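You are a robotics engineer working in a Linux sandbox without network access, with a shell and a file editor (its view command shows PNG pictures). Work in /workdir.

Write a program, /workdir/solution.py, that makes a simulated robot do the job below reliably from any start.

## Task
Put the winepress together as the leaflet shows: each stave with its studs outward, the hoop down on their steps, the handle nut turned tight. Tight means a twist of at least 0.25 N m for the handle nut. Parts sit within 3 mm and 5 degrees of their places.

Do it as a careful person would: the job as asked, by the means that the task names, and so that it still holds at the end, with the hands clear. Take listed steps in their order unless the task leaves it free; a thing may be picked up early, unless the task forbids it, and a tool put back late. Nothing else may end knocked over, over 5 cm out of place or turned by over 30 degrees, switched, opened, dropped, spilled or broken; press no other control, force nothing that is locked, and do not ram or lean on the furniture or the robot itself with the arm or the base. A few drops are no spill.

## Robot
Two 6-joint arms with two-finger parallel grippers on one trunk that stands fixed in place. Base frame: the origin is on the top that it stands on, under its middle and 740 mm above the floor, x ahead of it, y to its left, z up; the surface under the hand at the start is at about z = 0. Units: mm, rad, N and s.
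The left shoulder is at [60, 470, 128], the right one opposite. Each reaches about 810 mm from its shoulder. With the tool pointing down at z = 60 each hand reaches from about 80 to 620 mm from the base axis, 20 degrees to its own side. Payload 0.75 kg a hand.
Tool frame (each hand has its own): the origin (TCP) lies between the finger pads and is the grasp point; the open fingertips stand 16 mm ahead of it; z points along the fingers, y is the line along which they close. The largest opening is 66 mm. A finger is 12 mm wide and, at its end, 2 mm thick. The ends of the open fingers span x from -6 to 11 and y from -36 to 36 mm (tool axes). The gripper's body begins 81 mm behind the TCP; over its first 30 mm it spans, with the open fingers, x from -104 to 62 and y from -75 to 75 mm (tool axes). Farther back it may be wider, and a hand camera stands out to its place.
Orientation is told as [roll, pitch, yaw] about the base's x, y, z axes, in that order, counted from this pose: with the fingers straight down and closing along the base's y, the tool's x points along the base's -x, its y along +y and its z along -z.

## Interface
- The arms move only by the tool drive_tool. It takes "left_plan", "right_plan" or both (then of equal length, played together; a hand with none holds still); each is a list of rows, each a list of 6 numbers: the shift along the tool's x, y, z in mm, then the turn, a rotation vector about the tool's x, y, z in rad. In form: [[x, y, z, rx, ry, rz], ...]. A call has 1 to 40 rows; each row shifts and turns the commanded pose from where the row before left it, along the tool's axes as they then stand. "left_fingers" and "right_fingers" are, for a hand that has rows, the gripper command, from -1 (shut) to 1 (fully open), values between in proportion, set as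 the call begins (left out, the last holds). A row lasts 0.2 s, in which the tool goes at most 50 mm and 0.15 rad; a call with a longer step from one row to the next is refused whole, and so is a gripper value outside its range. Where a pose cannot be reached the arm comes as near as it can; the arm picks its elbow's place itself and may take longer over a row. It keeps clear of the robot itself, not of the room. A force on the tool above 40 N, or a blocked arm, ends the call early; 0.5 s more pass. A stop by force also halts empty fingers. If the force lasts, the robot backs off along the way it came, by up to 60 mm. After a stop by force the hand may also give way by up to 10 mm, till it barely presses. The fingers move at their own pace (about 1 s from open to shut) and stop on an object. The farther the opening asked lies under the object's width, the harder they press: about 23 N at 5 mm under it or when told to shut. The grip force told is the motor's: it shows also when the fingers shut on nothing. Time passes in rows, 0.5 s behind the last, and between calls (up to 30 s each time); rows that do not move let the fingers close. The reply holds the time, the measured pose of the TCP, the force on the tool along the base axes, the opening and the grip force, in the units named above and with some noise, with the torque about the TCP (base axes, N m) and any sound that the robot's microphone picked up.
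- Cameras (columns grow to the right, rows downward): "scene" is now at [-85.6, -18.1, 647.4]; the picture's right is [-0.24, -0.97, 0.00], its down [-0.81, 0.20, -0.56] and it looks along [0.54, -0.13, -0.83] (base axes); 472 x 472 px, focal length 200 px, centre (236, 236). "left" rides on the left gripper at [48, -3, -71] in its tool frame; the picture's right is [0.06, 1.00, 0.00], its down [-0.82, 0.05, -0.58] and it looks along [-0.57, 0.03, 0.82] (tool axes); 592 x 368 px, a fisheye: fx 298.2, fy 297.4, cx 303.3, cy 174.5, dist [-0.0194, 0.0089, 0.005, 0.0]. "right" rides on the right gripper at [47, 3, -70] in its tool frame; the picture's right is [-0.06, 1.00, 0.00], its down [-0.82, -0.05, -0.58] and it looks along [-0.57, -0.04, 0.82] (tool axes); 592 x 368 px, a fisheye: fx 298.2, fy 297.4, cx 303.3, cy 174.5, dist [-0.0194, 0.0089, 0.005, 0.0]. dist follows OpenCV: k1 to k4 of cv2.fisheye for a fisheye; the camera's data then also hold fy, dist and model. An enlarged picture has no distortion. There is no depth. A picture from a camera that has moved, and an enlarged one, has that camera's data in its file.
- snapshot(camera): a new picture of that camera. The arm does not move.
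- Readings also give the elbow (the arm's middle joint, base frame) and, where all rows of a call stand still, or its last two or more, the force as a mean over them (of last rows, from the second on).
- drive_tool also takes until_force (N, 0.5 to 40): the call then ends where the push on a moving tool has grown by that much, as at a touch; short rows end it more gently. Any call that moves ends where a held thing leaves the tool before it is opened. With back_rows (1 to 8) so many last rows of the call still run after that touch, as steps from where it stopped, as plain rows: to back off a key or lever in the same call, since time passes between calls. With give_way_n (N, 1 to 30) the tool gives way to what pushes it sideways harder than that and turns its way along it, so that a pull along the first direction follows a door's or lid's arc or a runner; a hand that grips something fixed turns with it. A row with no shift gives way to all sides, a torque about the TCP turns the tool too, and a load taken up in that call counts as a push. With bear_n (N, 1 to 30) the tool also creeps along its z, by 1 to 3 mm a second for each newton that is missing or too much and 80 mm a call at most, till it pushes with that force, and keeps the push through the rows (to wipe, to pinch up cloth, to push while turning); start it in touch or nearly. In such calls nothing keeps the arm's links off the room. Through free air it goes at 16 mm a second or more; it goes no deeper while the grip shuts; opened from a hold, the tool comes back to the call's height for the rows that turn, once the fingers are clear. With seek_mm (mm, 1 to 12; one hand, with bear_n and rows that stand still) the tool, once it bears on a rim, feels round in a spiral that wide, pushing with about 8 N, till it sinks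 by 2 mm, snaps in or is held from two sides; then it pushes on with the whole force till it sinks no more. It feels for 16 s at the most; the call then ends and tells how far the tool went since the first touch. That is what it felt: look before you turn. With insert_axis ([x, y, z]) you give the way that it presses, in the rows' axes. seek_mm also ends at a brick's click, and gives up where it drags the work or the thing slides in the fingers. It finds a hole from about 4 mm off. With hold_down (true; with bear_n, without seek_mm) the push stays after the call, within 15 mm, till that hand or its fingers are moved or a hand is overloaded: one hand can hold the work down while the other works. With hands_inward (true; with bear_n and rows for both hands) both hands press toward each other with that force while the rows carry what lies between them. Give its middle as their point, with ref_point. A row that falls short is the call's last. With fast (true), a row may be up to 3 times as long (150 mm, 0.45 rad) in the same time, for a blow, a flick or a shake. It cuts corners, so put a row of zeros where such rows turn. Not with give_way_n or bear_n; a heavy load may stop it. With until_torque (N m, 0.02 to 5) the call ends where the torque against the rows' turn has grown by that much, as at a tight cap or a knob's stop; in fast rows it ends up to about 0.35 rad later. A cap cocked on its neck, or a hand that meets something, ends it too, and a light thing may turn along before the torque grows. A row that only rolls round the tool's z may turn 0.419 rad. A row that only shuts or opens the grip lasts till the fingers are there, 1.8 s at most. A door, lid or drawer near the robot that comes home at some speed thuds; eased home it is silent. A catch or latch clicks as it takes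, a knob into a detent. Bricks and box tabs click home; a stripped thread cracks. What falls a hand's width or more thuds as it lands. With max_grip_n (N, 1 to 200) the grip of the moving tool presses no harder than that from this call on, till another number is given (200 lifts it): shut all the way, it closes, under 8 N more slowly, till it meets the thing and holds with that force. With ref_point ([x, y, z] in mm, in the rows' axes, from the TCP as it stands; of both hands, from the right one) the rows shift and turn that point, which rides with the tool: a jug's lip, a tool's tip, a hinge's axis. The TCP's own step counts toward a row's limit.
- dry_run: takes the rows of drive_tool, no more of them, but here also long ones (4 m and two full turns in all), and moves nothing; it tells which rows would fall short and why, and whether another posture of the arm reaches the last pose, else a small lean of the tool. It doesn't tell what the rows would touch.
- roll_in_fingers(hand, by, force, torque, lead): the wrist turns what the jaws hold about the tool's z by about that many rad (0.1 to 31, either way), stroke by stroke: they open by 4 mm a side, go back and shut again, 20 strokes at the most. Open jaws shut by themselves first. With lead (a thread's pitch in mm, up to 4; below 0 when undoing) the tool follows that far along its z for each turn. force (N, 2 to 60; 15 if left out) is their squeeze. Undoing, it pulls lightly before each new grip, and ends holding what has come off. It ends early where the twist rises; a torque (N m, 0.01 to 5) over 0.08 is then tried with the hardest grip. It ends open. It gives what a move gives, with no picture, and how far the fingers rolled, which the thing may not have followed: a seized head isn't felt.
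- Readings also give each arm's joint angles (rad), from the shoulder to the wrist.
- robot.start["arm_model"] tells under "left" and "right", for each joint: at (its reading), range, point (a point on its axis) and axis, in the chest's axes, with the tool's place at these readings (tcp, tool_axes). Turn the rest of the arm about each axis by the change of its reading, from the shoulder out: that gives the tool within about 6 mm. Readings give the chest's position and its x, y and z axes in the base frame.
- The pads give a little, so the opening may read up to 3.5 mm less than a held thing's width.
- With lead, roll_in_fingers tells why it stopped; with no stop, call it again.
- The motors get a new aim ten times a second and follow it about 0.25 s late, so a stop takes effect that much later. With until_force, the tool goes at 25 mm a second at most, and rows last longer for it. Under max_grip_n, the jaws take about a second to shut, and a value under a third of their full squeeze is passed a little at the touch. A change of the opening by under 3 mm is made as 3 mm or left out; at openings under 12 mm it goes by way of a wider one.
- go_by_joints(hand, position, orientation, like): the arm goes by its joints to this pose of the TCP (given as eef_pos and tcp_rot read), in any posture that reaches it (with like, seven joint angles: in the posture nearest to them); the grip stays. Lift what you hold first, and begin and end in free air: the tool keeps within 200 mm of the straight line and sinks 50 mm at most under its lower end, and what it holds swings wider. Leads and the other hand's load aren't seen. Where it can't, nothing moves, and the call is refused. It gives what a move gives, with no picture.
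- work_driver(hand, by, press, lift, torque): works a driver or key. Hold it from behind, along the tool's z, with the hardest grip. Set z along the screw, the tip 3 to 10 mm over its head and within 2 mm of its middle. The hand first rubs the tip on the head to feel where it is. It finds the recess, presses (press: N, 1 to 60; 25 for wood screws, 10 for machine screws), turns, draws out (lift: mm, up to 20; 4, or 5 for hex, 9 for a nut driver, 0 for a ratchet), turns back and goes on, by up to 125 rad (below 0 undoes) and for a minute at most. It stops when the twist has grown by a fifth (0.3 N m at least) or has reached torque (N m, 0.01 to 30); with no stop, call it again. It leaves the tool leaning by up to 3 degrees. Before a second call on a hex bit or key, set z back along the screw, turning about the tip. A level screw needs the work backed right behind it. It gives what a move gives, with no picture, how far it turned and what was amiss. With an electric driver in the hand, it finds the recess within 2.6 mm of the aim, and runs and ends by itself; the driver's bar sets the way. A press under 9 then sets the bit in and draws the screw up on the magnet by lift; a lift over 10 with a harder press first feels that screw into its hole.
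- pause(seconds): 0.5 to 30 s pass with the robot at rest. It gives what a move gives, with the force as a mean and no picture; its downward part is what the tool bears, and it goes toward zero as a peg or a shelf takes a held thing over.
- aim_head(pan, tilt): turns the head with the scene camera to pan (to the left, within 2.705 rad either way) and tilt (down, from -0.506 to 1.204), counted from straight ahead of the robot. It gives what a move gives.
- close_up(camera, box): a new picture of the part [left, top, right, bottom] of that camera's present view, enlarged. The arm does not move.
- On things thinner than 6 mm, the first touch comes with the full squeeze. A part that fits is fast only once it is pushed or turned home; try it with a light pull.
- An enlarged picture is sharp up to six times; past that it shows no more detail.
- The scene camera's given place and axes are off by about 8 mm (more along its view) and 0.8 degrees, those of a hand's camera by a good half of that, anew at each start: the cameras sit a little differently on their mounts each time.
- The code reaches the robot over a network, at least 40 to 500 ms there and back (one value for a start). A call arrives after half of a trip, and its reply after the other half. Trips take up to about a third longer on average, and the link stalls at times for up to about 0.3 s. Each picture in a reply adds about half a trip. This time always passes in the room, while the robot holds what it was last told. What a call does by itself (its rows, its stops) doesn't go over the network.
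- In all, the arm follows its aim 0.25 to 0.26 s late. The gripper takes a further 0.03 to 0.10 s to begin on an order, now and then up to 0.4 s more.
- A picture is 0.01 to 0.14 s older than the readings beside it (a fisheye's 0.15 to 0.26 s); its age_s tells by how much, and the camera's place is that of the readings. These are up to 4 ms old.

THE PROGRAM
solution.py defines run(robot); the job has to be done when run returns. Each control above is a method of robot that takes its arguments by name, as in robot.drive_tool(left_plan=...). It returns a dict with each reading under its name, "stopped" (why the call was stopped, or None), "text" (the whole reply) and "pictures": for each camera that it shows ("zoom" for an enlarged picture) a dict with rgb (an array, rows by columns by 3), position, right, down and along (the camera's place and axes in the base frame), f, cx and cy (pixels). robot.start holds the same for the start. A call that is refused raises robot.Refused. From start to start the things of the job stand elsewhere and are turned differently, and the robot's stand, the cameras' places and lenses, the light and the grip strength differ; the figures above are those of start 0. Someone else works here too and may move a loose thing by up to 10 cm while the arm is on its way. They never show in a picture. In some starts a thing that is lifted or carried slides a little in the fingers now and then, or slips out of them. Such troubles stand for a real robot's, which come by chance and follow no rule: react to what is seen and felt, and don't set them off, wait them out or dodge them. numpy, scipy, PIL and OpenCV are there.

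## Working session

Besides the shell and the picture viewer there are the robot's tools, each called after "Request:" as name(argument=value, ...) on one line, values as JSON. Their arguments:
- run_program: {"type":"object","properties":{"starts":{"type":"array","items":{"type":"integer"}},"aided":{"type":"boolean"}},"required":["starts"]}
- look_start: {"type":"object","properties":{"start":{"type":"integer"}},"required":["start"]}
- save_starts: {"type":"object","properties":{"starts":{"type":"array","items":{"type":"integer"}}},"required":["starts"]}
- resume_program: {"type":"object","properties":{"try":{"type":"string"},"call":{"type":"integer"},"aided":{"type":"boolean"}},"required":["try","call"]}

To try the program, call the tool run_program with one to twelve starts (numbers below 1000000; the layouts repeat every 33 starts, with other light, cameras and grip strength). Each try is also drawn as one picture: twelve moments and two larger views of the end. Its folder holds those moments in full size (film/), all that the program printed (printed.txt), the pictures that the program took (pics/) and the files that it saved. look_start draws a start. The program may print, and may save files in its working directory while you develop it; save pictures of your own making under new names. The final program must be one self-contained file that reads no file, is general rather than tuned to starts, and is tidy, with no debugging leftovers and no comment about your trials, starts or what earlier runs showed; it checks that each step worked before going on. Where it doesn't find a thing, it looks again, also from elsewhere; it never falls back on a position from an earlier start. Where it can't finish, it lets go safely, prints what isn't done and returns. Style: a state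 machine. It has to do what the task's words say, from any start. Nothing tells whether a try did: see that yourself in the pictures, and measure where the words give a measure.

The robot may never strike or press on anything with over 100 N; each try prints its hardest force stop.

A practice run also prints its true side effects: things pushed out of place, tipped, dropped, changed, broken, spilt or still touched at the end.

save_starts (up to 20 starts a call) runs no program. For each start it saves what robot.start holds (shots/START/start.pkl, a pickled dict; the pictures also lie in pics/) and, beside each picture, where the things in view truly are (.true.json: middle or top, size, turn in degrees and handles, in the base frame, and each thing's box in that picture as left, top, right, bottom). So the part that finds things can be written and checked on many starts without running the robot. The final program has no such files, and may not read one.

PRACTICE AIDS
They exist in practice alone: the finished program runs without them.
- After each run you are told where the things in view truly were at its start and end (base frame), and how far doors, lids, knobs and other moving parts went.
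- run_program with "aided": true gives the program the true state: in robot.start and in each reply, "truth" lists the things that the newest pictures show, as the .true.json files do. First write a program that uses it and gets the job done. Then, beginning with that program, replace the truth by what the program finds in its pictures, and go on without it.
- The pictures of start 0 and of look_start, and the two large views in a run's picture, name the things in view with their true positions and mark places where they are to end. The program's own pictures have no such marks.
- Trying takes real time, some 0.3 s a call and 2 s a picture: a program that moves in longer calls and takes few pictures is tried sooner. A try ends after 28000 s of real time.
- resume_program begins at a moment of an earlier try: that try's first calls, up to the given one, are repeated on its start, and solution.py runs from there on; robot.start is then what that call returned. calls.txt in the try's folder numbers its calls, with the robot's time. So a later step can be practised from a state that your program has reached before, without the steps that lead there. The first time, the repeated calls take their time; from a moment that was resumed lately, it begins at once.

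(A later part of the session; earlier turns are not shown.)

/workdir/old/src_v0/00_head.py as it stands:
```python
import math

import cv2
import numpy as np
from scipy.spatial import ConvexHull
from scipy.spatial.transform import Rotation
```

```bash
cd /workdir; cat src/00_head.py src/10_geometry.py src/20_shapes.py src/25_parts.py
```

```text
"""Puts the winepress together: disc, plate, spacers, staves, hoop, washer and handle nut."""

import heapq
import itertools
import math
from collections import Counter
from functools import lru_cache

import cv2
import numpy as np
from scipy.optimize import least_squares
from scipy.spatial import ConvexHull
from scipy.spatial.transform import Rotation

# ---------------------------------------------------------------- poses

UP = np.array([0.0, 0.0, 1.0])
TOOL_DOWN = np.diag([-1.0, 1.0, -1.0])
DEGREE = math.pi / 180


def rot(vector):
    return cv2.Rodrigues(np.asarray(vector, float).reshape(3, 1))[0]


def rotvec(matrix):
    return Rotation.from_matrix(matrix[:3, :3]).as_rotvec()


def about_y(angle):
    cos, sin = math.cos(angle), math.sin(angle)
    return np.array([[cos, 0, sin], [0, 1, 0], [-sin, 0, cos]])


def about_z(angle):
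    cos, sin = math.cos(angle), math.sin(angle)
    return np.array([[cos, -sin, 0], [sin, cos, 0], [0, 0, 1]])


def pose(position=(0.0, 0.0, 0.0), matrix=None):
    result = np.eye(4)
    result[:3, 3] = position
    if matrix is not None:
        result[:3, :3] = matrix
    return result


def standing(position, yaw=0.0):
    return pose(position, about_z(yaw))


def inverse(frame):
    return pose(-frame[:3, :3].T @ frame[:3, 3], frame[:3, :3].T)


def apply(frame, points):
    return np.asarray(points, float) @ frame[:3, :3].T + frame[:3, 3]


def shifted(frame, shift):
    return pose(frame[:3, 3] + shift, frame[:3, :3])


def raised(frame, height):
    return shifted(frame, height * UP)


def nudged(frame, change, pivot=None):
    """A pose shifted by change[:3] and turned by change[3:6] about a point, all in the axes of the pose's parent."""
    pivot = frame[:3, 3] if pivot is None else pivot
    turn = rot(change[3:6])
    return pose(pivot + change[:3] + turn @ (frame[:3, 3] - pivot), turn @ frame[:3, :3])


def difference(frame, reference, point=(0.0, 0.0, 0.0)):
    """The shift of a point of a body, and the body's turn, from one pose to another."""
    return np.r_[apply(frame, point) - apply(reference, point), rotvec(frame[:3, :3] @ reference[:3, :3].T)]


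def yaw_of(frame):
    return math.atan2(frame[1, 0], frame[0, 0])


def tilt_of(frame):
    return math.acos(np.clip(frame[2, 2], -1.0, 1.0))


def turn_of(first, second):
    return math.acos(np.clip(((first[:3, :3] * second[:3, :3]).sum() - 1) / 2, -1.0, 1.0))


def wrap(angle, period=2 * math.pi):
    return (angle + period / 2) % period - period / 2


def unit(vector):
    vector = np.asarray(vector, float)
    return vector / np.maximum(np.linalg.norm(vector, axis=-1, keepdims=True), 1e-9)


def length(vector):
    return math.sqrt(np.dot(vector, vector))


def heading(angle):
    return np.array([math.cos(angle), math.sin(angle), 0.0])


def bearing_of(vector):
    return math.atan2(vector[1], vector[0])


def turn_between(first, second):
    """The shortest rotation that takes one direction into another."""
    axis = np.cross(first, second)
    return rot(unit(axis) * math.atan2(length(axis), float(np.dot(first, second))))


def leaning(yaw, lean):
    """The tool's axes when it faces yaw and its fingers lean forward; the camera is then on the low side."""
    return about_z(yaw) @ about_y(-lean) @ TOOL_DOWN


def corners_of(low, high):
    return np.array(list(itertools.product(*zip(low, high))), float)


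# ---------------------------------------------------------------- shapes

PLAIN, LIT, RIDGE = range(3)
OUTLINE, CREASE, BRIGHT = range(3)
ANY, RED, WOOD, BROWN, GOLD, STEEL, BLACK, WHITE = range(8)


class Convex:
    """The convex solid round some corners."""

    def __init__(self, corners):
        corners = np.asarray(corners, float)
        hull = ConvexHull(corners)
        faces = np.unique(hull.equations.round(4), axis=0)
        self.normals, self.distances = faces[:, :3], -faces[:, 3]
        self.edges = []
        for face, neighbours in enumerate(hull.neighbors):
            for other in neighbours[neighbours > face]:
                first, second = hull.equations[[face, other], :3]
                if first @ second < 0.999:
                    start, end = corners[np.intersect1d(hull.simplices[face], hull.simplices[other])]
                    self.edges.append((start, end, first, second))

    def cloud(self, step):
        return np.concatenate([np.linspace(start, end, 2 + int(length(end - start) / step))
                               for start, end, _, _ in self.edges])

    def span(self, starts, rays, grow):
        """Where rays enter and leave the solid."""
        room = self.distances + grow - starts @ self.normals.T
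        rate = rays @ self.normals.T
        rate = np.where(np.abs(rate) < 1e-9, 1e-9, rate)
        reach = room / rate
        return np.where(rate < 0, reach, -np.inf).max(1), np.where(rate > 0, reach, np.inf).min(1)

    def distance(self, points):
        return (points @ self.normals.T - self.distances).max(1)


def box(low, high, frame=np.eye(4)):
    return Convex(apply(frame, corners_of(low, high)))


class Cylinder:
    """An upright cylinder."""

    def __init__(self, radius, low, high, centre=(0.0, 0.0)):
        self.radius, self.low, self.high, self.centre = radius, low, high, np.array(centre, float)

    def cloud(self, step):
        angles = np.linspace(0, 2 * math.pi, max(6, int(2 * math.pi * self.radius / step)), endpoint=False)
        ring = self.centre + self.radius * np.c_[np.cos(angles), np.sin(angles)]
        levels = 2 + int((self.high - self.low) / max(step, self.radius))
        return np.concatenate([np.c_[ring, np.full(len(ring), z)] for z in np.linspace(self.low, self.high, levels)])

    def span(self, starts, rays, grow):
        flat, way = starts[:, :2] - self.centre, rays[:, :2]
        square = (way ** 2).sum(1) + 1e-9
        nearest = -(flat * way).sum(1) / square
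        inside = nearest ** 2 - ((flat ** 2).sum(1) - (self.radius + grow) ** 2) / square
        half = np.where(inside > 0, np.sqrt(np.abs(inside)), -1e9)
        rise = np.where(np.abs(rays[:, 2]) < 1e-9, 1e-9, rays[:, 2])
        first, second = (self.low - grow - starts[:, 2]) / rise, (self.high + grow - starts[:, 2]) / rise
        return (np.maximum(nearest - half, np.minimum(first, second)),
                np.minimum(nearest + half, np.maximum(first, second)))

    def distance(self, points):
        aside = np.hypot(points[:, 0] - self.centre[0], points[:, 1] - self.centre[1]) - self.radius
        above = np.maximum(self.low - points[:, 2], points[:, 2] - self.high)
        return np.hypot(np.maximum(aside, 0), np.maximum(above, 0)) + np.minimum(np.maximum(aside, above), 0)


def shaft(radius):
    return Cylinder(radius, -1e4, 1e4) if radius else None


class Shape:
    """A rigid thing: the edges that a camera can see of it, and the solids, each perhaps hollow, that it fills.

    An edge sample is a point, its tangent, and for each of the two faces that meet there the face's normal and the
    direction into it. A LIT edge borders an upward face that outshines its surroundings; a RIDGE shows only where
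    it is part of the outline. The bulk, if given, is a coarser set of solids to keep clear of.
    """

    def __init__(self, solids=(), step=5.0):
        self.samples, self.barrels, self.solids = [np.zeros((0, 20))], [], [(solid, None) for solid in solids]
        self.bulk, self.step = None, step

    def finished(self):
        self.samples, self.bulk = np.concatenate(self.samples), self.bulk or self.solids
        self.cloud = np.unique(np.concatenate([solid.cloud(self.step) for solid, _ in self.bulk]).round(2), axis=0)
        self.middle = (self.cloud.min(0) + self.cloud.max(0)) / 2
        self.radius = float(np.linalg.norm(self.cloud - self.middle, axis=1).max())
        return self

    def edge(self, points, tangents, first, second, colour, mark=PLAIN):
        points = np.asarray(points, float)
        tangents, first, second = (unit(np.broadcast_to(v, points.shape)) for v in (tangents, first, second))
        into_first, into_second = np.cross(tangents, first), np.cross(tangents, second)
        into_first *= -np.sign((into_first * second).sum(1, keepdims=True))
        into_second *= -np.sign((into_second * first).sum(1, keepdims=True))
        marks = np.tile([colour, mark], (len(points), 1))
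        self.samples.append(np.c_[points, tangents, first, second, into_first, into_second, marks])

    def line(self, start, end, first, second, colour, step, mark=PLAIN):
        start, end = np.asarray(start, float), np.asarray(end, float)
        count = max(1, round(length(end - start) / step))
        parts = (np.arange(count)[:, None] + 1.0) / (count + 1.0)
        self.edge(start + parts * (end - start), end - start, first, second, colour, mark)

    def circle(self, radius, height, facing, outward, colour, count, mark=PLAIN, gap=0.0, centre=(0.0, 0.0)):
        angles = gap + (np.arange(count) + 0.5) / count * (2 * math.pi - 2 * gap)
        radial = np.c_[np.cos(angles), np.sin(angles), np.zeros(count)]
        points = radius * radial + [centre[0], centre[1], height]
        self.edge(points, np.cross(UP, radial), facing * UP, outward * radial, colour, mark)

    def barrel(self, radius, low, high, colour, count):
        self.barrels.append((radius, low + (np.arange(count) + 1.0) / (count + 1.0) * (high - low), colour))

    def tube(self, bore, radius, low, high, colour, count, foot=True):
        self.circle(radius, high, 1, 1, colour, count)
        if foot:
            self.circle(radius, low, -1, 1, colour, count)
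        if high - low > 6:
            self.barrel(radius, low, high, colour, int((high - low) / 3))
        self.solids.append((Cylinder(radius, low, high), shaft(bore)))

    def prism(self, profile, half, colour, step):
        """The edges of a counter-clockwise (x, z) profile drawn out along y; hollow corners are left out."""
        corners = np.array([[x, 0.0, z] for x, z in profile])
        sides = np.roll(corners, -1, 0) - corners
        normals = unit(np.cross([0.0, 1.0, 0.0], sides))
        across = np.array([0.0, half, 0.0])
        for k, corner in enumerate(corners):
            for end in (across, -across):
                self.line(corner + end, corner + sides[k] + end, normals[k], end, colour, step)
            if sides[k] @ normals[k - 1] < 0:
                self.line(corner - across, corner + across, normals[k - 1], normals[k], colour, step / 2)

    def block(self, solid, colour, step, mark=RIDGE):
        for start, end, first, second in solid.edges:
            self.line(start, end, first, second, colour, step, mark)
        self.solids.append((solid, None))

    def edges_from(self, eye):
        """All edge samples as seen from a point: place, tangent, own side, colour, kind, and which face the eye."""
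        points, tangents, first, second, into_first, into_second = np.split(self.samples[:, :18], 6, axis=1)
        colours, marks = self.samples[:, 18:].astype(int).T
        sight = unit(eye - points)
        facing_first, facing_second = (first * sight).sum(1), (second * sight).sum(1)
        crease = (facing_first > 0) & (facing_second > 0)
        take_first = np.where(crease, first[:, 2] >= second[:, 2], facing_first > 0)
        own = np.where(take_first[:, None], into_first, into_second)
        kinds = np.where(crease, CREASE, OUTLINE)
        kinds[(marks == LIT) & take_first | crease & (np.abs(first[:, 2] - second[:, 2]) > 0.6)] = BRIGHT
        shown = np.maximum(facing_first, facing_second) > 0.03
        shown &= ~crease | (np.minimum(facing_first, facing_second) > 0.06) & (marks != RIDGE)
        columns = [[points], [tangents], [own], [colours], [kinds], [shown]]
        for radius, heights, colour in self.barrels:
            far, count = max(length(eye[:2]), radius * 1.0001), len(heights)
            for side in (-1, 1):
                radial = heading(bearing_of(eye) + side * math.acos(radius / far))
                values = (radius * radial + heights[:, None] * UP, np.tile(UP, (count, 1)), np.tile(-radial, (count, 1)),
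                          np.full(count, colour), np.full(count, OUTLINE), np.full(count, far > radius * 1.15))
                for column, value in zip(columns, values):
                    column.append(value)
        return [np.concatenate(column) for column in columns]

    def hides(self, points, eye, grow):
        rays = eye - points
        nearest = 0.5 / np.linalg.norm(rays, axis=1)
        hidden = np.zeros(len(points), bool)
        for solid, hollow in self.solids:
            enter, leave = solid.span(points, rays, grow)
            enter, leave = np.maximum(enter, nearest), np.minimum(leave, 1.0)
            hit = enter < leave
            if hollow is not None and hit.any():
                hollow_enter, hollow_leave = hollow.span(points, rays, -grow)
                hit &= (enter < hollow_enter) | (leave > hollow_leave)
            hidden |= hit
        return hidden

    def distance(self, points):
        nearest = np.full(len(points), np.inf)
        for solid, hollow in self.bulk:
            away = solid.distance(points)
            nearest = np.minimum(nearest, away if hollow is None else np.maximum(away, -hollow.distance(points)))
        return nearest


class Thing:
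    """A shape at a pose in the base frame."""

    def __init__(self, shape, frame, kind=None):
        self.shape, self.pose, self.kind = shape, frame, kind

    @property
    def middle(self):
        return apply(self.pose, self.shape.middle)

    @property
    def points(self):
        return apply(self.pose, self.shape.cloud)

    @property
    def bottom(self):
        return float((self.shape.cloud @ self.pose[2, :3]).min() + self.pose[2, 3])

    def at(self, frame):
        return Thing(self.shape, frame, self.kind)

    def gap(self, other, enough):
        """The distance to another thing; anything beyond enough counts as enough."""
        if length(self.middle - other.middle) > self.shape.radius + other.shape.radius + enough:
            return enough
        between = inverse(other.pose) @ self.pose
        least = enough
        for points, shape in ((apply(between, self.shape.cloud), other.shape),
                              (apply(inverse(between), other.shape.cloud), self.shape)):
            points = points[((points - shape.middle) ** 2).sum(1) < (shape.radius + enough) ** 2]
            if len(points):
                least = min(least, float(shape.distance(points).min()))
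        return least


# ---------------------------------------------------------------- the winepress, the room and the gripper (mm)

FLOOR, SOCKET_TOP, SOCKET_RING, SPINDLE_TOP = 66.0, 82.0, 63.1, 200.0
STAVE_STEP, STAVE_LENGTH = 90.0, 112.0
SOCKETS = [standing(SOCKET_RING * heading(angle * DEGREE) + FLOOR * UP, angle * DEGREE) for angle in range(18, 360, 36)]
SLOTS = [standing([x, y, 6.0]) for x in (25.0, -25.0) for y in (-96.0, -48.0, 0.0, 48.0, 96.0)]
FINGERTIP = np.array([3.7, 0.0, 15.4])
WIDEST = 66.0


def pan_shape():
    """The origin is on the table under the spindle, and x points along the spout."""
    shape = Shape()
    shape.circle(97.8, 76.3, 1, 1, RED, 100, gap=0.26)
    shape.circle(93.7, 76.3, 1, -1, RED, 100, LIT, gap=0.26)
    shape.circle(97.8, 62.4, -1, 1, RED, 80, gap=0.26)
    shape.barrel(5.9, SOCKET_TOP, 125.0, ANY, 10)
    shape.circle(4.0, SPINDLE_TOP, 1, 1, ANY, 12)
    shape.solids = [(Cylinder(97.8, 62.4, 76.3), shaft(93.7)), (Cylinder(97.8, 62.4, FLOOR), None),
                    (Cylinder(6.0, FLOOR, SPINDLE_TOP), None)]
    shape.bulk = [shape.solids[0], shape.solids[2], (Cylinder(98.0, 0.0, FLOOR), None),
                  (Cylinder(73.0, FLOOR, SOCKET_TOP), shaft(54.0)), (box([90, -19, 60], [124, 19, 77]), None)]
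    depth = SOCKET_TOP - FLOOR
    for socket in SOCKETS:
        for thick, wide, outward in ((8.73, 16.55, 1), (6.35, 14.32, -1)):
            rim = apply(socket, [[thick, -wide, depth], [thick, wide, depth], [-thick, wide, depth], [-thick, -wide, depth]])
            for start, end in zip(rim, np.roll(rim, -1, 0)):
                shape.line(start, end, UP, outward * np.cross(end - start, UP), RED, 5.0, LIT)
        shape.solids.append((box([-8.73, -16.55, 0], [8.73, 16.55, depth], socket),
                             box([-6.35, -14.32, -500], [6.35, 14.32, 500], socket)))
    for side in (-1, 1):
        shape.line([100, side * 17.6, 71], [122, side * 17.6, 71], UP, [0, side, 0], RED, 3.0)
    for angle in (60, 180, 300):
        foot = 91.5 * heading(angle * DEGREE)[:2]
        shape.circle(13.0, 3.0, 1, 1, BLACK, 16, centre=foot)
        shape.bulk.append((Cylinder(13.0, 0.0, 60.0, foot), None))
    return shape.finished()


def stave_shape():
    """The origin is in the middle of the foot, and x points to the side with the studs and the step."""
    profile = [(-6, 0), (6, 0), (6, STAVE_STEP), (1, STAVE_STEP), (1, 102), (-3, STAVE_LENGTH), (-6, STAVE_LENGTH)]
    neck = [[x, y, z] for x, z in profile[3:] + [(-6, STAVE_STEP)] for y in (-14, 14)]
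    shape = Shape([box([-6, -14, 0], [6, 14, STAVE_STEP]), Convex(neck)])
    shape.prism(profile, 14.0, WOOD, 3.0)
    return shape.finished()


def wheel_shape(colour, thickness, hub, height):
    shape = Shape()
    shape.tube(6.5, 51.0, 0.0, thickness, colour, 80)
    shape.tube(6.5, hub, thickness, height, colour, 36, foot=False)
    shape.circle(6.5, height, 1, -1, colour, 20)
    return shape.finished()


def ring_shape(colour, bore, radius, height, band=()):
    shape = Shape()
    count = int(30 + radius)
    shape.tube(bore, radius, 0.0, height, colour, count)
    shape.circle(bore, height, 1, -1, colour, int(15 + bore))
    shape.circle(bore, 0.0, -1, -1, colour, int(15 + bore))
    for level in band:
        shape.circle(radius, level, -1, 1, ANY, count)
    return shape.finished()


def nut_shape():
    """The handle lies along x."""
    shape = Shape([Cylinder(11.0, 0.0, 22.0)])
    bar = [corners_of(-half, half) + 30 * UP for half in np.array([41.8, 7.0, 8.0]) - 4.0 * (1 - np.eye(3))]
    shape.block(Convex(np.concatenate(bar)), RED, 2.5)
    shape.circle(15.8, 0.0, -1, 1, RED, 48, RIDGE)
    shape.circle(13.0, 22.0, 1, 1, RED, 40, RIDGE)
    shape.bulk = [shape.solids[1], (Cylinder(16.0, 0.0, 10.0), shaft(6.5)), (Cylinder(13.0, 10.0, 22.0), shaft(6.5))]
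    return shape.finished()


def rack_shape():
    shape = Shape(step=12.0)
    shape.block(box([-42, -125, 0], [42, 125, 22]), ANY, 5.0, PLAIN)
    return shape.finished()


def leaflet_shape():
    """The origin is in the middle of the lower edge; the board leans back along x."""
    shape = Shape(step=25.0)
    shape.block(box([0, -209, 2], [3, 209, 298], pose(matrix=about_y(30 * DEGREE))), WHITE, 6.0)
    shape.bulk = [(Convex([[x, y, z] for x, z in ((-3, 0), (147, 262), (160, 262), (230, 0)) for y in (-212, 212)]), None)]
    return shape.finished()


def finger_corner(side, opening, near, outer, back):
    """A point on one of a finger's four long edges, some way back from its tip."""
    return np.array([8.7 + 0.205 * back if near else -1.3 - 0.352 * back,
                     side * (opening / 2 + 0.097 * back + outer * (1.72 + 0.327 * back)), FINGERTIP[2] - back])


@lru_cache(maxsize=None)
def fingers_shape(opening):
    shape = Shape(step=6.0)
    for side in (-1, 1):
        corners = [finger_corner(side, opening, *which) for which in itertools.product((0, 1), (0, 1), (0, 62))]
        root = corners_of([-22, side * (opening / 2 + 5), -76], [21, side * (opening / 2 + 36), -50])
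        shape.solids.append((Convex(np.r_[corners, root]), None))
        inner, outer, far, near = [0, -side, 0.097], [0, side, 0.424], [-1, 0, 0.352], [1, 0, 0.205]
        for start, end, first, second, step in (((0, 0, 0), (0, 0, 50), inner, far, 2.5),
                                                ((1, 1, 0), (1, 1, 35), outer, near, 2.0),
                                                ((0, 0, 0), (1, 0, 0), inner, UP, 1.0)):
            shape.line(finger_corner(side, opening, *start), finger_corner(side, opening, *end), first, second, BLACK, step)
    return shape.finished()


class Kind:
    """A sort of part, with the colour, height and radius of the face by which it is spotted from above."""

    def __init__(self, name, shape, colour, level, radius, height, turns_alike=0):
        self.name, self.shape, self.colour, self.level, self.radius = name, shape, colour, level, radius
        self.height, self.turns_alike = height, turns_alike

    @property
    def round(self):
        return self.turns_alike == 0


PAN = Kind("pan", pan_shape(), RED, 73.0, 94.0, SPINDLE_TOP, 1)
DISC = Kind("drain disc", wheel_shape(STEEL, 3.0, 14.0, 22.0), STEEL, 4.0, 50.0, 22.0)
PLATE = Kind("pressing plate", wheel_shape(BROWN, 16.0, 22.0, 30.0), BROWN, 14.0, 51.0, 30.0)
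SPACER = Kind("spacer block", ring_shape(WOOD, 6.5, 25.0, 30.0, (11.0, 19.0)), WOOD, 27.0, 26.0, 30.0)
STAVE = Kind("stave", stave_shape(), WOOD, 60.0, 14.0, STAVE_LENGTH, 1)
HOOP = Kind("hoop", ring_shape(BLACK, 66.4, 71.0, 18.0), BLACK, 9.0, 69.0, 18.0)
WASHER = Kind("thrust washer", ring_shape(GOLD, 6.6, 19.0, 10.0), GOLD, 7.0, 19.0, 10.0)
NUT = Kind("handle nut", nut_shape(), RED, 27.0, 20.0, 38.0, 2)
RACK = Kind("rack", rack_shape(), WOOD, 70.0, 90.0, 22.0, 1)
LEAFLET = Kind("leaflet", leaflet_shape(), WHITE, 0.0, 209.0, 260.0, 1)
PALM = Shape([box([-30, -76, -112], [34, 76, -75]), box([30, -20, -105], [63, 20, -66]),
              box([-105, -26, -155], [-25, 26, -81]), box([-32, -38, -200], [36, 38, -100])], 12.0).finished()
ARM_BASE = Shape([Cylinder(122.0, 0.0, 24.0), Cylinder(76.0, 24.0, 85.0), Cylinder(62.0, 85.0, 165.0),
                  box([-230, -55, 0], [0, 55, 80])], 25.0).finished()
CAMERA_POLE = Shape([Cylinder(58.0, 0.0, 60.0, (5, 0)), Cylinder(45.0, 60.0, 300.0, (-25, 0)),
                     Cylinder(45.0, 300.0, 720.0, (-165, 0))], 25.0).finished()
ARM_LINK = Shape([box([-36, -36, -30], [36, 36, 335])], 30.0).finished()
```

```bash
cd /workdir; cat src/30_vision.py src/35_finder.py src/40_kinematics.py
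```

```text
# ---------------------------------------------------------------- pictures

# Ranges of log red/green, log blue/green and log brightness, each counted from the colour of the table.
COLOURS = {RED: ((0.42, 9), (-0.4, 0.4), (-9, 9)), WOOD: ((0.045, 0.3), (-0.38, -0.05), (-0.55, 9)),
           BROWN: ((0.17, 0.45), (-0.4, -0.08), (-1.1, 0.05)), GOLD: ((0.02, 0.6), (-9, -0.45), (-9, 9)),
           STEEL: ((-0.3, -0.04), (0.03, 0.4), (-0.6, 9)), BLACK: ((-0.35, 0.25), (-0.4, 0.5), (-9, -0.75)),
           WHITE: ((-0.3, -0.05), (0.06, 0.4), (0.2, 9))}
SOFTNESS = (0.015, 0.015, 0.08)


def camera_pose(picture):
    left, _, right = np.linalg.svd(np.c_[picture["right"], picture["down"], picture["along"]])
    return pose(picture["position"], left @ right)


class View:
    """A picture without distortion, with the camera's pose, the table's colour in it, and the robot's parts."""

    def __init__(self, picture, camera, table=None, robot_parts=()):
        self.rgb = np.asarray(picture["rgb"], np.float32)
        self.focal, self.centre = picture["f"], np.array([picture["cx"], picture["cy"]]) - 0.5
        self.camera, self.table, self.robot_parts = camera, table, list(robot_parts)
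        self.blurred = {}

    def project(self, points):
        points = np.atleast_2d(points)
        return self.centre + self.focal * points[:, :2] / np.maximum(points[:, 2:], 1.0)

    def pixels_of(self, points):
        return self.project(apply(inverse(self.camera), points))

    def contains(self, pixels, margin=0):
        height, width = self.rgb.shape[:2]
        return (pixels >= margin).all(1) & (pixels[:, 0] < width - margin) & (pixels[:, 1] < height - margin)

    def sample(self, pixels, blur=1.0):
        if blur not in self.blurred:
            self.blurred[blur] = cv2.GaussianBlur(self.rgb, (0, 0), blur)
        pixels = pixels.astype(np.float32)
        return cv2.remap(self.blurred[blur], pixels[..., 0], pixels[..., 1], cv2.INTER_LINEAR,
                         borderMode=cv2.BORDER_REPLICATE)

    def shades(self, rgb):
        logs = np.log((rgb + 6) / (self.table + 6))
        return logs[..., 0] - logs[..., 1], logs[..., 2] - logs[..., 1], logs.mean(-1)

    def likeness(self, colour, rgb):
        """How well pixels go with one of the parts' colours, from 0 to 1."""
        like = np.ones(rgb.shape[:-1])
        if colour != ANY and self.table is not None:
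            for shade, (low, high), soft in zip(self.shades(rgb), COLOURS[colour], SOFTNESS):
                like *= np.clip(0.5 + np.minimum(shade - low, high - shade) / (3 * soft), 0, 1)
        return like

    def hidden(self, points, things, grow=1.0):
        """Which points the things hide from the camera."""
        eye, hidden = self.camera[:3, 3], np.zeros(len(points), bool)
        rays = unit(points - eye)
        for thing in things:
            way = thing.middle - eye
            near = np.flatnonzero(way @ way - (rays @ way) ** 2 < (thing.shape.radius + grow) ** 2)
            if len(near):
                back = inverse(thing.pose)
                hidden[near] |= thing.shape.hides(apply(back, points[near]), apply(back, eye), grow)
        return hidden


class Sight:
    """One shape in one view, behind some other things. placing(x) gives its pose for the unknowns x."""

    def __init__(self, view, shape, placing, others=()):
        self.view, self.shape, self.placing, self.others = view, shape, placing, list(others)
        self.points, self.hits = np.zeros((0, 3)), np.zeros(0)

    def search(self, x, reach):
        """Looks across each visible edge, up to reach mm to either side, for edges in the picture."""
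        view, placed = self.view, self.placing(x)
        frame = inverse(view.camera) @ placed
        eye = inverse(frame)[:3, 3]
        points, tangents, own, colours, kinds, shown = self.shape.edges_from(eye)
        seen = apply(frame, points)
        pixels = view.project(seen)
        along = view.project(apply(frame, points + 0.1 * tangents)) - pixels
        scale = view.focal / np.maximum(seen[:, 2], 1.0)
        index = np.flatnonzero(shown & (seen[:, 2] > 10) & view.contains(pixels, 5)
                               & (np.linalg.norm(along, axis=1) > 0.015 * scale))
        index = index[~self.shape.hides(points[index], eye, -0.15)]
        index = index[~view.hidden(apply(placed, points[index]), self.others, 0.6)]
        self.points, self.hits = points[index], np.zeros(len(index))
        if not len(index):
            return
        pixels, along, colours, kinds = pixels[index], unit(along[index]), colours[index], kinds[index]
        self.normals = along[:, ::-1] * [-1, 1]
        inward = view.project(apply(frame, points[index] + 0.1 * own[index])) - pixels
        self.normals *= np.where((inward * self.normals).sum(1) < 0, -1, 1)[:, None]
        self.pixels, self.scale = pixels, float(np.median(scale[index]))
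        half = max(reach * self.scale, 4.0)
        step = 0.5 if half < 14 else 1.0 if half < 36 else 2.0
        offsets = np.arange(-int(half / step) - 7, int(half / step) + 8) * step
        lines = pixels[:, None] + offsets[None, :, None] * self.normals[:, None]
        blur = max(0.8, step)
        profile = sum(view.sample(lines + k * blur * along[:, None], blur) for k in (-3, -1.5, 0, 1.5, 3)) / 5
        lag = 2 if step < 1 else 1
        change = profile[:, 2 * lag:] - profile[:, :-2 * lag]
        level = profile[:, lag:-lag].mean(2) + 25
        grey = change.mean(2)
        tint = np.linalg.norm(change - grey[..., None], axis=2)
        strength = np.where((kinds == BRIGHT)[:, None] & (grey <= 0), 0, np.hypot(grey, 1.5 * tint))
        before, middle, after = strength[:, :-2], strength[:, 1:-1], strength[:, 2:]
        peak = (middle > before) & (middle >= after)
        bend = np.minimum(before + after - 2 * middle, -1e-6)
        self.found = offsets[lag + 1:-lag - 1] + step * np.clip(0.5 * (before - after) / bend, -0.5, 0.5)
        contrast = np.maximum(middle - 1.0, 0) / level[:, 1:-1]
        inner = np.minimum(np.arange(lag + 1, len(offsets) - lag - 1) + 2 * lag + 1, len(offsets) - 1)
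        fitting = np.ones(contrast.shape)
        for colour in np.unique(colours):
            fitting[colours == colour] = 0.35 + 0.65 * view.likeness(colour, profile[colours == colour][:, inner])
        self.edges = np.where(peak, contrast ** 2 / (contrast ** 2 + 0.04 ** 2), 0)
        self.worth = self.edges * fitting

    def offsets(self, x):
        return ((self.view.pixels_of(apply(self.placing(x), self.points)) - self.pixels) * self.normals).sum(1)

    def pull(self, offsets, width):
        """Where the picture's edges draw each sample, and how surely."""
        nearness = self.worth * np.exp(-0.5 * ((self.found - offsets[:, None]) / width) ** 2)
        total = nearness.sum(1)
        return (nearness * self.found).sum(1) / (total + 1e-9) - offsets, total / (total + 0.2)

    def judge(self, x):
        if len(self.points):
            near = np.abs(self.found - self.offsets(x)[:, None]) < max(1.0, 0.35 * self.scale)
            self.hits = (self.edges * near).max(1)


class Fit:
    """Finds the unknowns x that lay the shapes on the pictures' edges. Each is 0, give or take its spread.

    Its support is the share of the edges that should be in view which the pictures do show.
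    """

    def __init__(self, sights, spread, reach, start=None, finest=1.2):
        spread = np.asarray(spread, float)
        x = np.zeros(len(spread)) if start is None else np.array(start, float)
        information = np.diag(spread ** -2.0)
        for reach in [reach] + [step for step in (8.0, 3.0, 1.2) if finest <= step < 0.65 * reach]:
            for sight in sights:
                sight.search(x, reach)
            active = [sight for sight in sights if len(sight.points)]
            slopes = [self.slope(sight, x, spread) for sight in active]
            for part in (0.55, 0.55, 0.45, 0.38, 0.3, 0.25, 0.2):
                information, drift = np.diag(spread ** -2.0), -x / spread ** 2
                for sight, slope in zip(active, slopes):
                    width = max(part * reach * sight.scale, 0.9)
                    error, trust = sight.pull(sight.offsets(x), width)
                    trust = trust / (2.5 * width) ** 2
                    information += slope.T @ (trust[:, None] * slope)
                    drift += slope.T @ (trust * error)
                x = x + np.linalg.solve(information, drift)
        for sight in sights:
            sight.judge(x)
        hits = np.concatenate([sight.hits for sight in sights])
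        self.sights, self.x, self.covariance = sights, x, np.linalg.inv(information)
        self.samples, self.support = len(hits), float(hits.sum() / (len(hits) + 3))
        self.pose = sights[0].placing(x)

    @staticmethod
    def slope(sight, x, spread):
        here, steps = sight.offsets(x), np.minimum(spread, 1.0) * 1e-3
        return np.array([(sight.offsets(x + step * axis) - here) / step for step, axis in zip(steps, np.eye(len(x)))]).T


def fit_things(views, things, spread, reach, others=(), pivot=None, start=None, finest=1.2):
    """Fits things that move as one, by a shift and a turn in the base frame about a pivot."""
    pivot = things[0].middle if pivot is None else pivot
    sights = [Sight(view, thing.shape, lambda x, frame=thing.pose: nudged(frame, x, pivot),
                    [other for other in itertools.chain(things, others, view.robot_parts) if other is not thing])
              for view in views for thing in things]
    return Fit(sights, spread, reach, start, finest)


def best_fit(views, guesses, spread, reach, others=()):
    """Tries several guesses, each a list of things, and refines the one that the pictures bear out best."""
    rough = [(fit_things(views, things, spread, reach, others, finest=3.0), things) for things in guesses]
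    fit, things = max(rough, key=lambda pair: pair[0].support)
    moved = fit.pose @ inverse(things[0].pose)
    return fit_things(views, [Thing(thing.shape, moved @ thing.pose) for thing in things], spread, 3.0, others)


# ---------------------------------------------------------------- finding things on the table

CELL = 4.0
GRID = np.stack(np.meshgrid(np.arange(-50, 780, CELL), np.arange(-760, 640, CELL), indexing="ij"), -1)
ON_TABLE = (25.0, 25.0, 3.0, 0.01, 0.01, 0.25)
LEVEL = (25.0, 25.0, 0.02, 1e-4, 1e-4, 0.25)


def table_colour(views, things):
    """The middling colour of the table in front of the robot, or None if too little of it is in view."""
    points = np.c_[GRID[25:130:2, 80:300:2].reshape(-1, 2), np.zeros(53 * 110)]
    colours = []
    for view in views:
        pixels = view.pixels_of(points)
        free = view.contains(pixels) & ~view.hidden(points, list(things) + view.robot_parts, 8.0)
        if free.any():
            colours.append(view.sample(pixels[None, free])[0])
    return np.median(np.concatenate(colours), 0) if sum(map(len, colours)) > 100 else None


def colour_map(views, colour, level):
    """How much of a colour lies at each cell of a level plane, and which cells are in view."""
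    points = np.dstack([GRID, np.full(GRID.shape[:2], level)]).reshape(-1, 3)
    total, count = np.zeros(GRID.shape[:2]), np.zeros(GRID.shape[:2])
    for view in views:
        pixels = view.pixels_of(points)
        seen = view.contains(pixels).reshape(count.shape)
        total += seen * view.likeness(colour, view.sample(pixels.reshape(GRID.shape)))
        count += seen
    return total / np.maximum(count, 1), count > 0


def ring_mean(values, inner, outer):
    span = np.arange(-int(outer / CELL), int(outer / CELL) + 1) * CELL
    radius = np.hypot(*np.meshgrid(span, span))
    kernel = ((radius >= inner) & (radius <= outer)).astype(float)
    return cv2.filter2D(values, -1, kernel / kernel.sum(), borderType=cv2.BORDER_CONSTANT)


def peaks(score, apart, least, most):
    score, found = score.copy(), []
    while len(found) < most and score.max() > least:
        found.append(np.r_[GRID[np.unravel_index(score.argmax(), score.shape)], 0.0])
        score[np.linalg.norm(GRID - found[-1][:2], axis=2) < apart] = 0
    return found


def long_axis(values, centre, radius):
    """The middle and the direction of the patch round a point."""
    near = np.linalg.norm(GRID - centre[:2], axis=2) < radius
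    weights, points = values[near] + 1e-9, GRID[near]
    middle = weights @ points / weights.sum()
    axes = np.linalg.eigh(np.cov(points.T, aweights=weights))[1]
    return np.r_[middle, 0.0], bearing_of(axes[:, 1])


def unexplained(views, colour, level, things):
    """A colour map without what the known things account for."""
    values, _ = colour_map(views, colour, level)
    cells = np.flatnonzero(values > 0.1)
    points = np.c_[GRID.reshape(-1, 2)[cells], np.full(len(cells), level)]
    eye = views[0].camera[:3, 3]
    beyond = eye + (points - eye) * (eye[2] + 2) / (eye[2] - level)
    values.flat[cells[views[0].hidden(beyond, things, 7.0)]] = 0
    return values


def spot(views, kind, things, most=3):
    """Guesses at where things of a kind stand: for each place, the poses worth trying there."""
    values = unexplained(views, kind.colour, kind.level, things)
    if kind is HOOP:
        score = ring_mean(values, 64, 74) - np.maximum(ring_mean(values, 35, 52), ring_mean(values, 86, 100))
    else:
        score = ring_mean(values, 0, kind.radius) - ring_mean(values, kind.radius + 8, kind.radius + 22)
    guesses = []
    for place in peaks(score, max(kind.radius, 40), 0.1, most):
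        if kind is NUT:
            middle, yaw = long_axis(values, place, 55)
            guesses.append([standing(middle, yaw + turn) for turn in (0, -0.3, 0.3)])
        elif kind is RACK:
            middle, yaw = long_axis(values, place, 190)
            guesses.append([standing(middle, yaw + math.pi / 2) @ pose([x, y, 0]) for x in (-12, 12) for y in (-12, 12)])
        else:
            guesses.append([standing(place)])
    return guesses


def spout_evidence(views, frame):
    """How red the views are where a pan at this pose has its spout and legs, and not beside them."""
    spout = corners_of([103, -13, 70], [116, 13, 70])
    flanks = corners_of([108, -27, 70], [116, 27, 70])
    legs = np.array([90 * heading(angle * DEGREE) + z * UP for angle in (60, 180, 300) for z in (12, 24)])
    evidence = 0.0
    for view in views:
        for points, weight in ((spout, 1.0), (flanks, -0.5), (legs, 0.5)):
            pixels = view.pixels_of(apply(frame, points))
            red = view.likeness(RED, view.sample(pixels[None]))[0]
            evidence += weight * (red * view.contains(pixels)).mean()
    return evidence


def fit_pan(views, place):
    """The pan's fit near a place. The sockets give its yaw but for tenths of a turn, and the spout gives the rest."""
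    guesses = [[Thing(PAN.shape, standing(place, yaw * DEGREE))] for yaw in (0, 9, 18, 27)]
    frame = best_fit(views, guesses, ON_TABLE, 12.0).pose
    frame = max((frame @ standing([0, 0, 0], yaw * DEGREE) for yaw in range(0, 360, 36)),
                key=lambda turned: spout_evidence(views, turned))
    return fit_things(views, [Thing(PAN.shape, frame)], (10.0, 10.0, 15.0, 0.02, 0.02, 0.05), 3.0)


def find_leaflet(views, things):
    """The leaflet is the wide white patch whose lower edge stands on the table."""
    white, _ = colour_map(views, WHITE, 0.0)
    ahead, behind = (cv2.blur(np.roll(white, shift, 0), (int(380 / CELL), 9), borderType=cv2.BORDER_CONSTANT)
                     for shift in (-6, 6))
    for place in peaks(ahead - behind, 150, 0.1, 2):
        guesses = [[Thing(LEAFLET.shape, standing(place + [0, y, 0], yaw))] for y in (-30, 0, 30) for yaw in (-0.12, 0, 0.12)]
        fit = best_fit(views, guesses, ON_TABLE, 25.0, things)
        if fit.support > 0.45:
            return fit.pose
    return None


def racked(frame, slots):
    return [Thing(RACK.shape, frame, RACK)] + [Thing(STAVE.shape, frame @ slot, STAVE) for slot in slots]


# ---------------------------------------------------------------- kinematics

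JOINTS = [0, 1, 3, 4, 5, 6]


class Chain:
    """An arm of waist, shoulder, elbow and a three-joint wrist, with its sizes from the robot's own model."""

    def __init__(self, model, chest):
        points = np.array(model["point"]) + chest
        self.shoulder = points[1]
        upper = points[3] - points[1]
        self.upper, self.fore = length(upper), length(points[5] - points[3])
        self.hand = length(np.array(model["tcp"]) + chest - points[5])
        self.sense = np.sign(model["axis"][0][2])
        outward = heading(self.sense * model["at"][0])
        self.crook = math.atan2(upper @ outward, upper[2]) - model["at"][1]
        self.limits = np.array(model["range"])[JOINTS]

    def links(self, q):
        """The elbow, the wrist, the tool's pose and the six joint axes."""
        waist = about_z(self.sense * q[0])
        elbow = self.shoulder + self.upper * (waist @ about_y(q[1] + self.crook))[:, 2]
        fore = waist @ about_y(q[1] + q[2]) @ about_z(self.sense * q[3])
        wrist = elbow + self.fore * fore[:, 2]
        tool = fore @ about_y(q[4]) @ about_z(self.sense * q[5])
        axes = [self.sense * UP, waist[:, 1], waist[:, 1], self.sense * fore[:, 2], fore[:, 1], self.sense * tool[:, 2]]
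        return elbow, wrist, pose(wrist + self.hand * tool[:, 2], tool), np.array(axes)

    def forward(self, q):
        return self.links(q)[2]

    def jacobian(self, q):
        elbow, wrist, tool, axes = self.links(q)
        pivots = np.array([self.shoulder, self.shoulder, elbow, wrist, wrist, wrist])
        return np.r_[np.cross(axes, tool[:3, 3] - pivots).T, axes.T]

    def solve(self, tool):
        """The joint angles for a pose, elbow up, or None where it is too far or too near."""
        way = tool[:3, 3] - self.hand * tool[:3, 2] - self.shoulder
        far = length(way)
        if not 100 < far < self.upper + self.fore - 0.5:
            return None
        bearing, slope = math.atan2(way[1], way[0]), math.atan2(math.hypot(way[0], way[1]), way[2])
        upper = slope - math.acos((far ** 2 + self.upper ** 2 - self.fore ** 2) / (2 * far * self.upper))
        fore = slope + math.acos((far ** 2 + self.fore ** 2 - self.upper ** 2) / (2 * far * self.fore))
        wrist = (about_z(bearing) @ about_y(fore)).T @ tool[:3, :3]
        return np.array([self.sense * bearing, upper - self.crook, fore - upper + self.crook,
                         self.sense * math.atan2(wrist[1, 2], wrist[0, 2]), math.acos(np.clip(wrist[2, 2], -1, 1)),
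                         self.sense * math.atan2(wrist[2, 1], -wrist[2, 0])])
```

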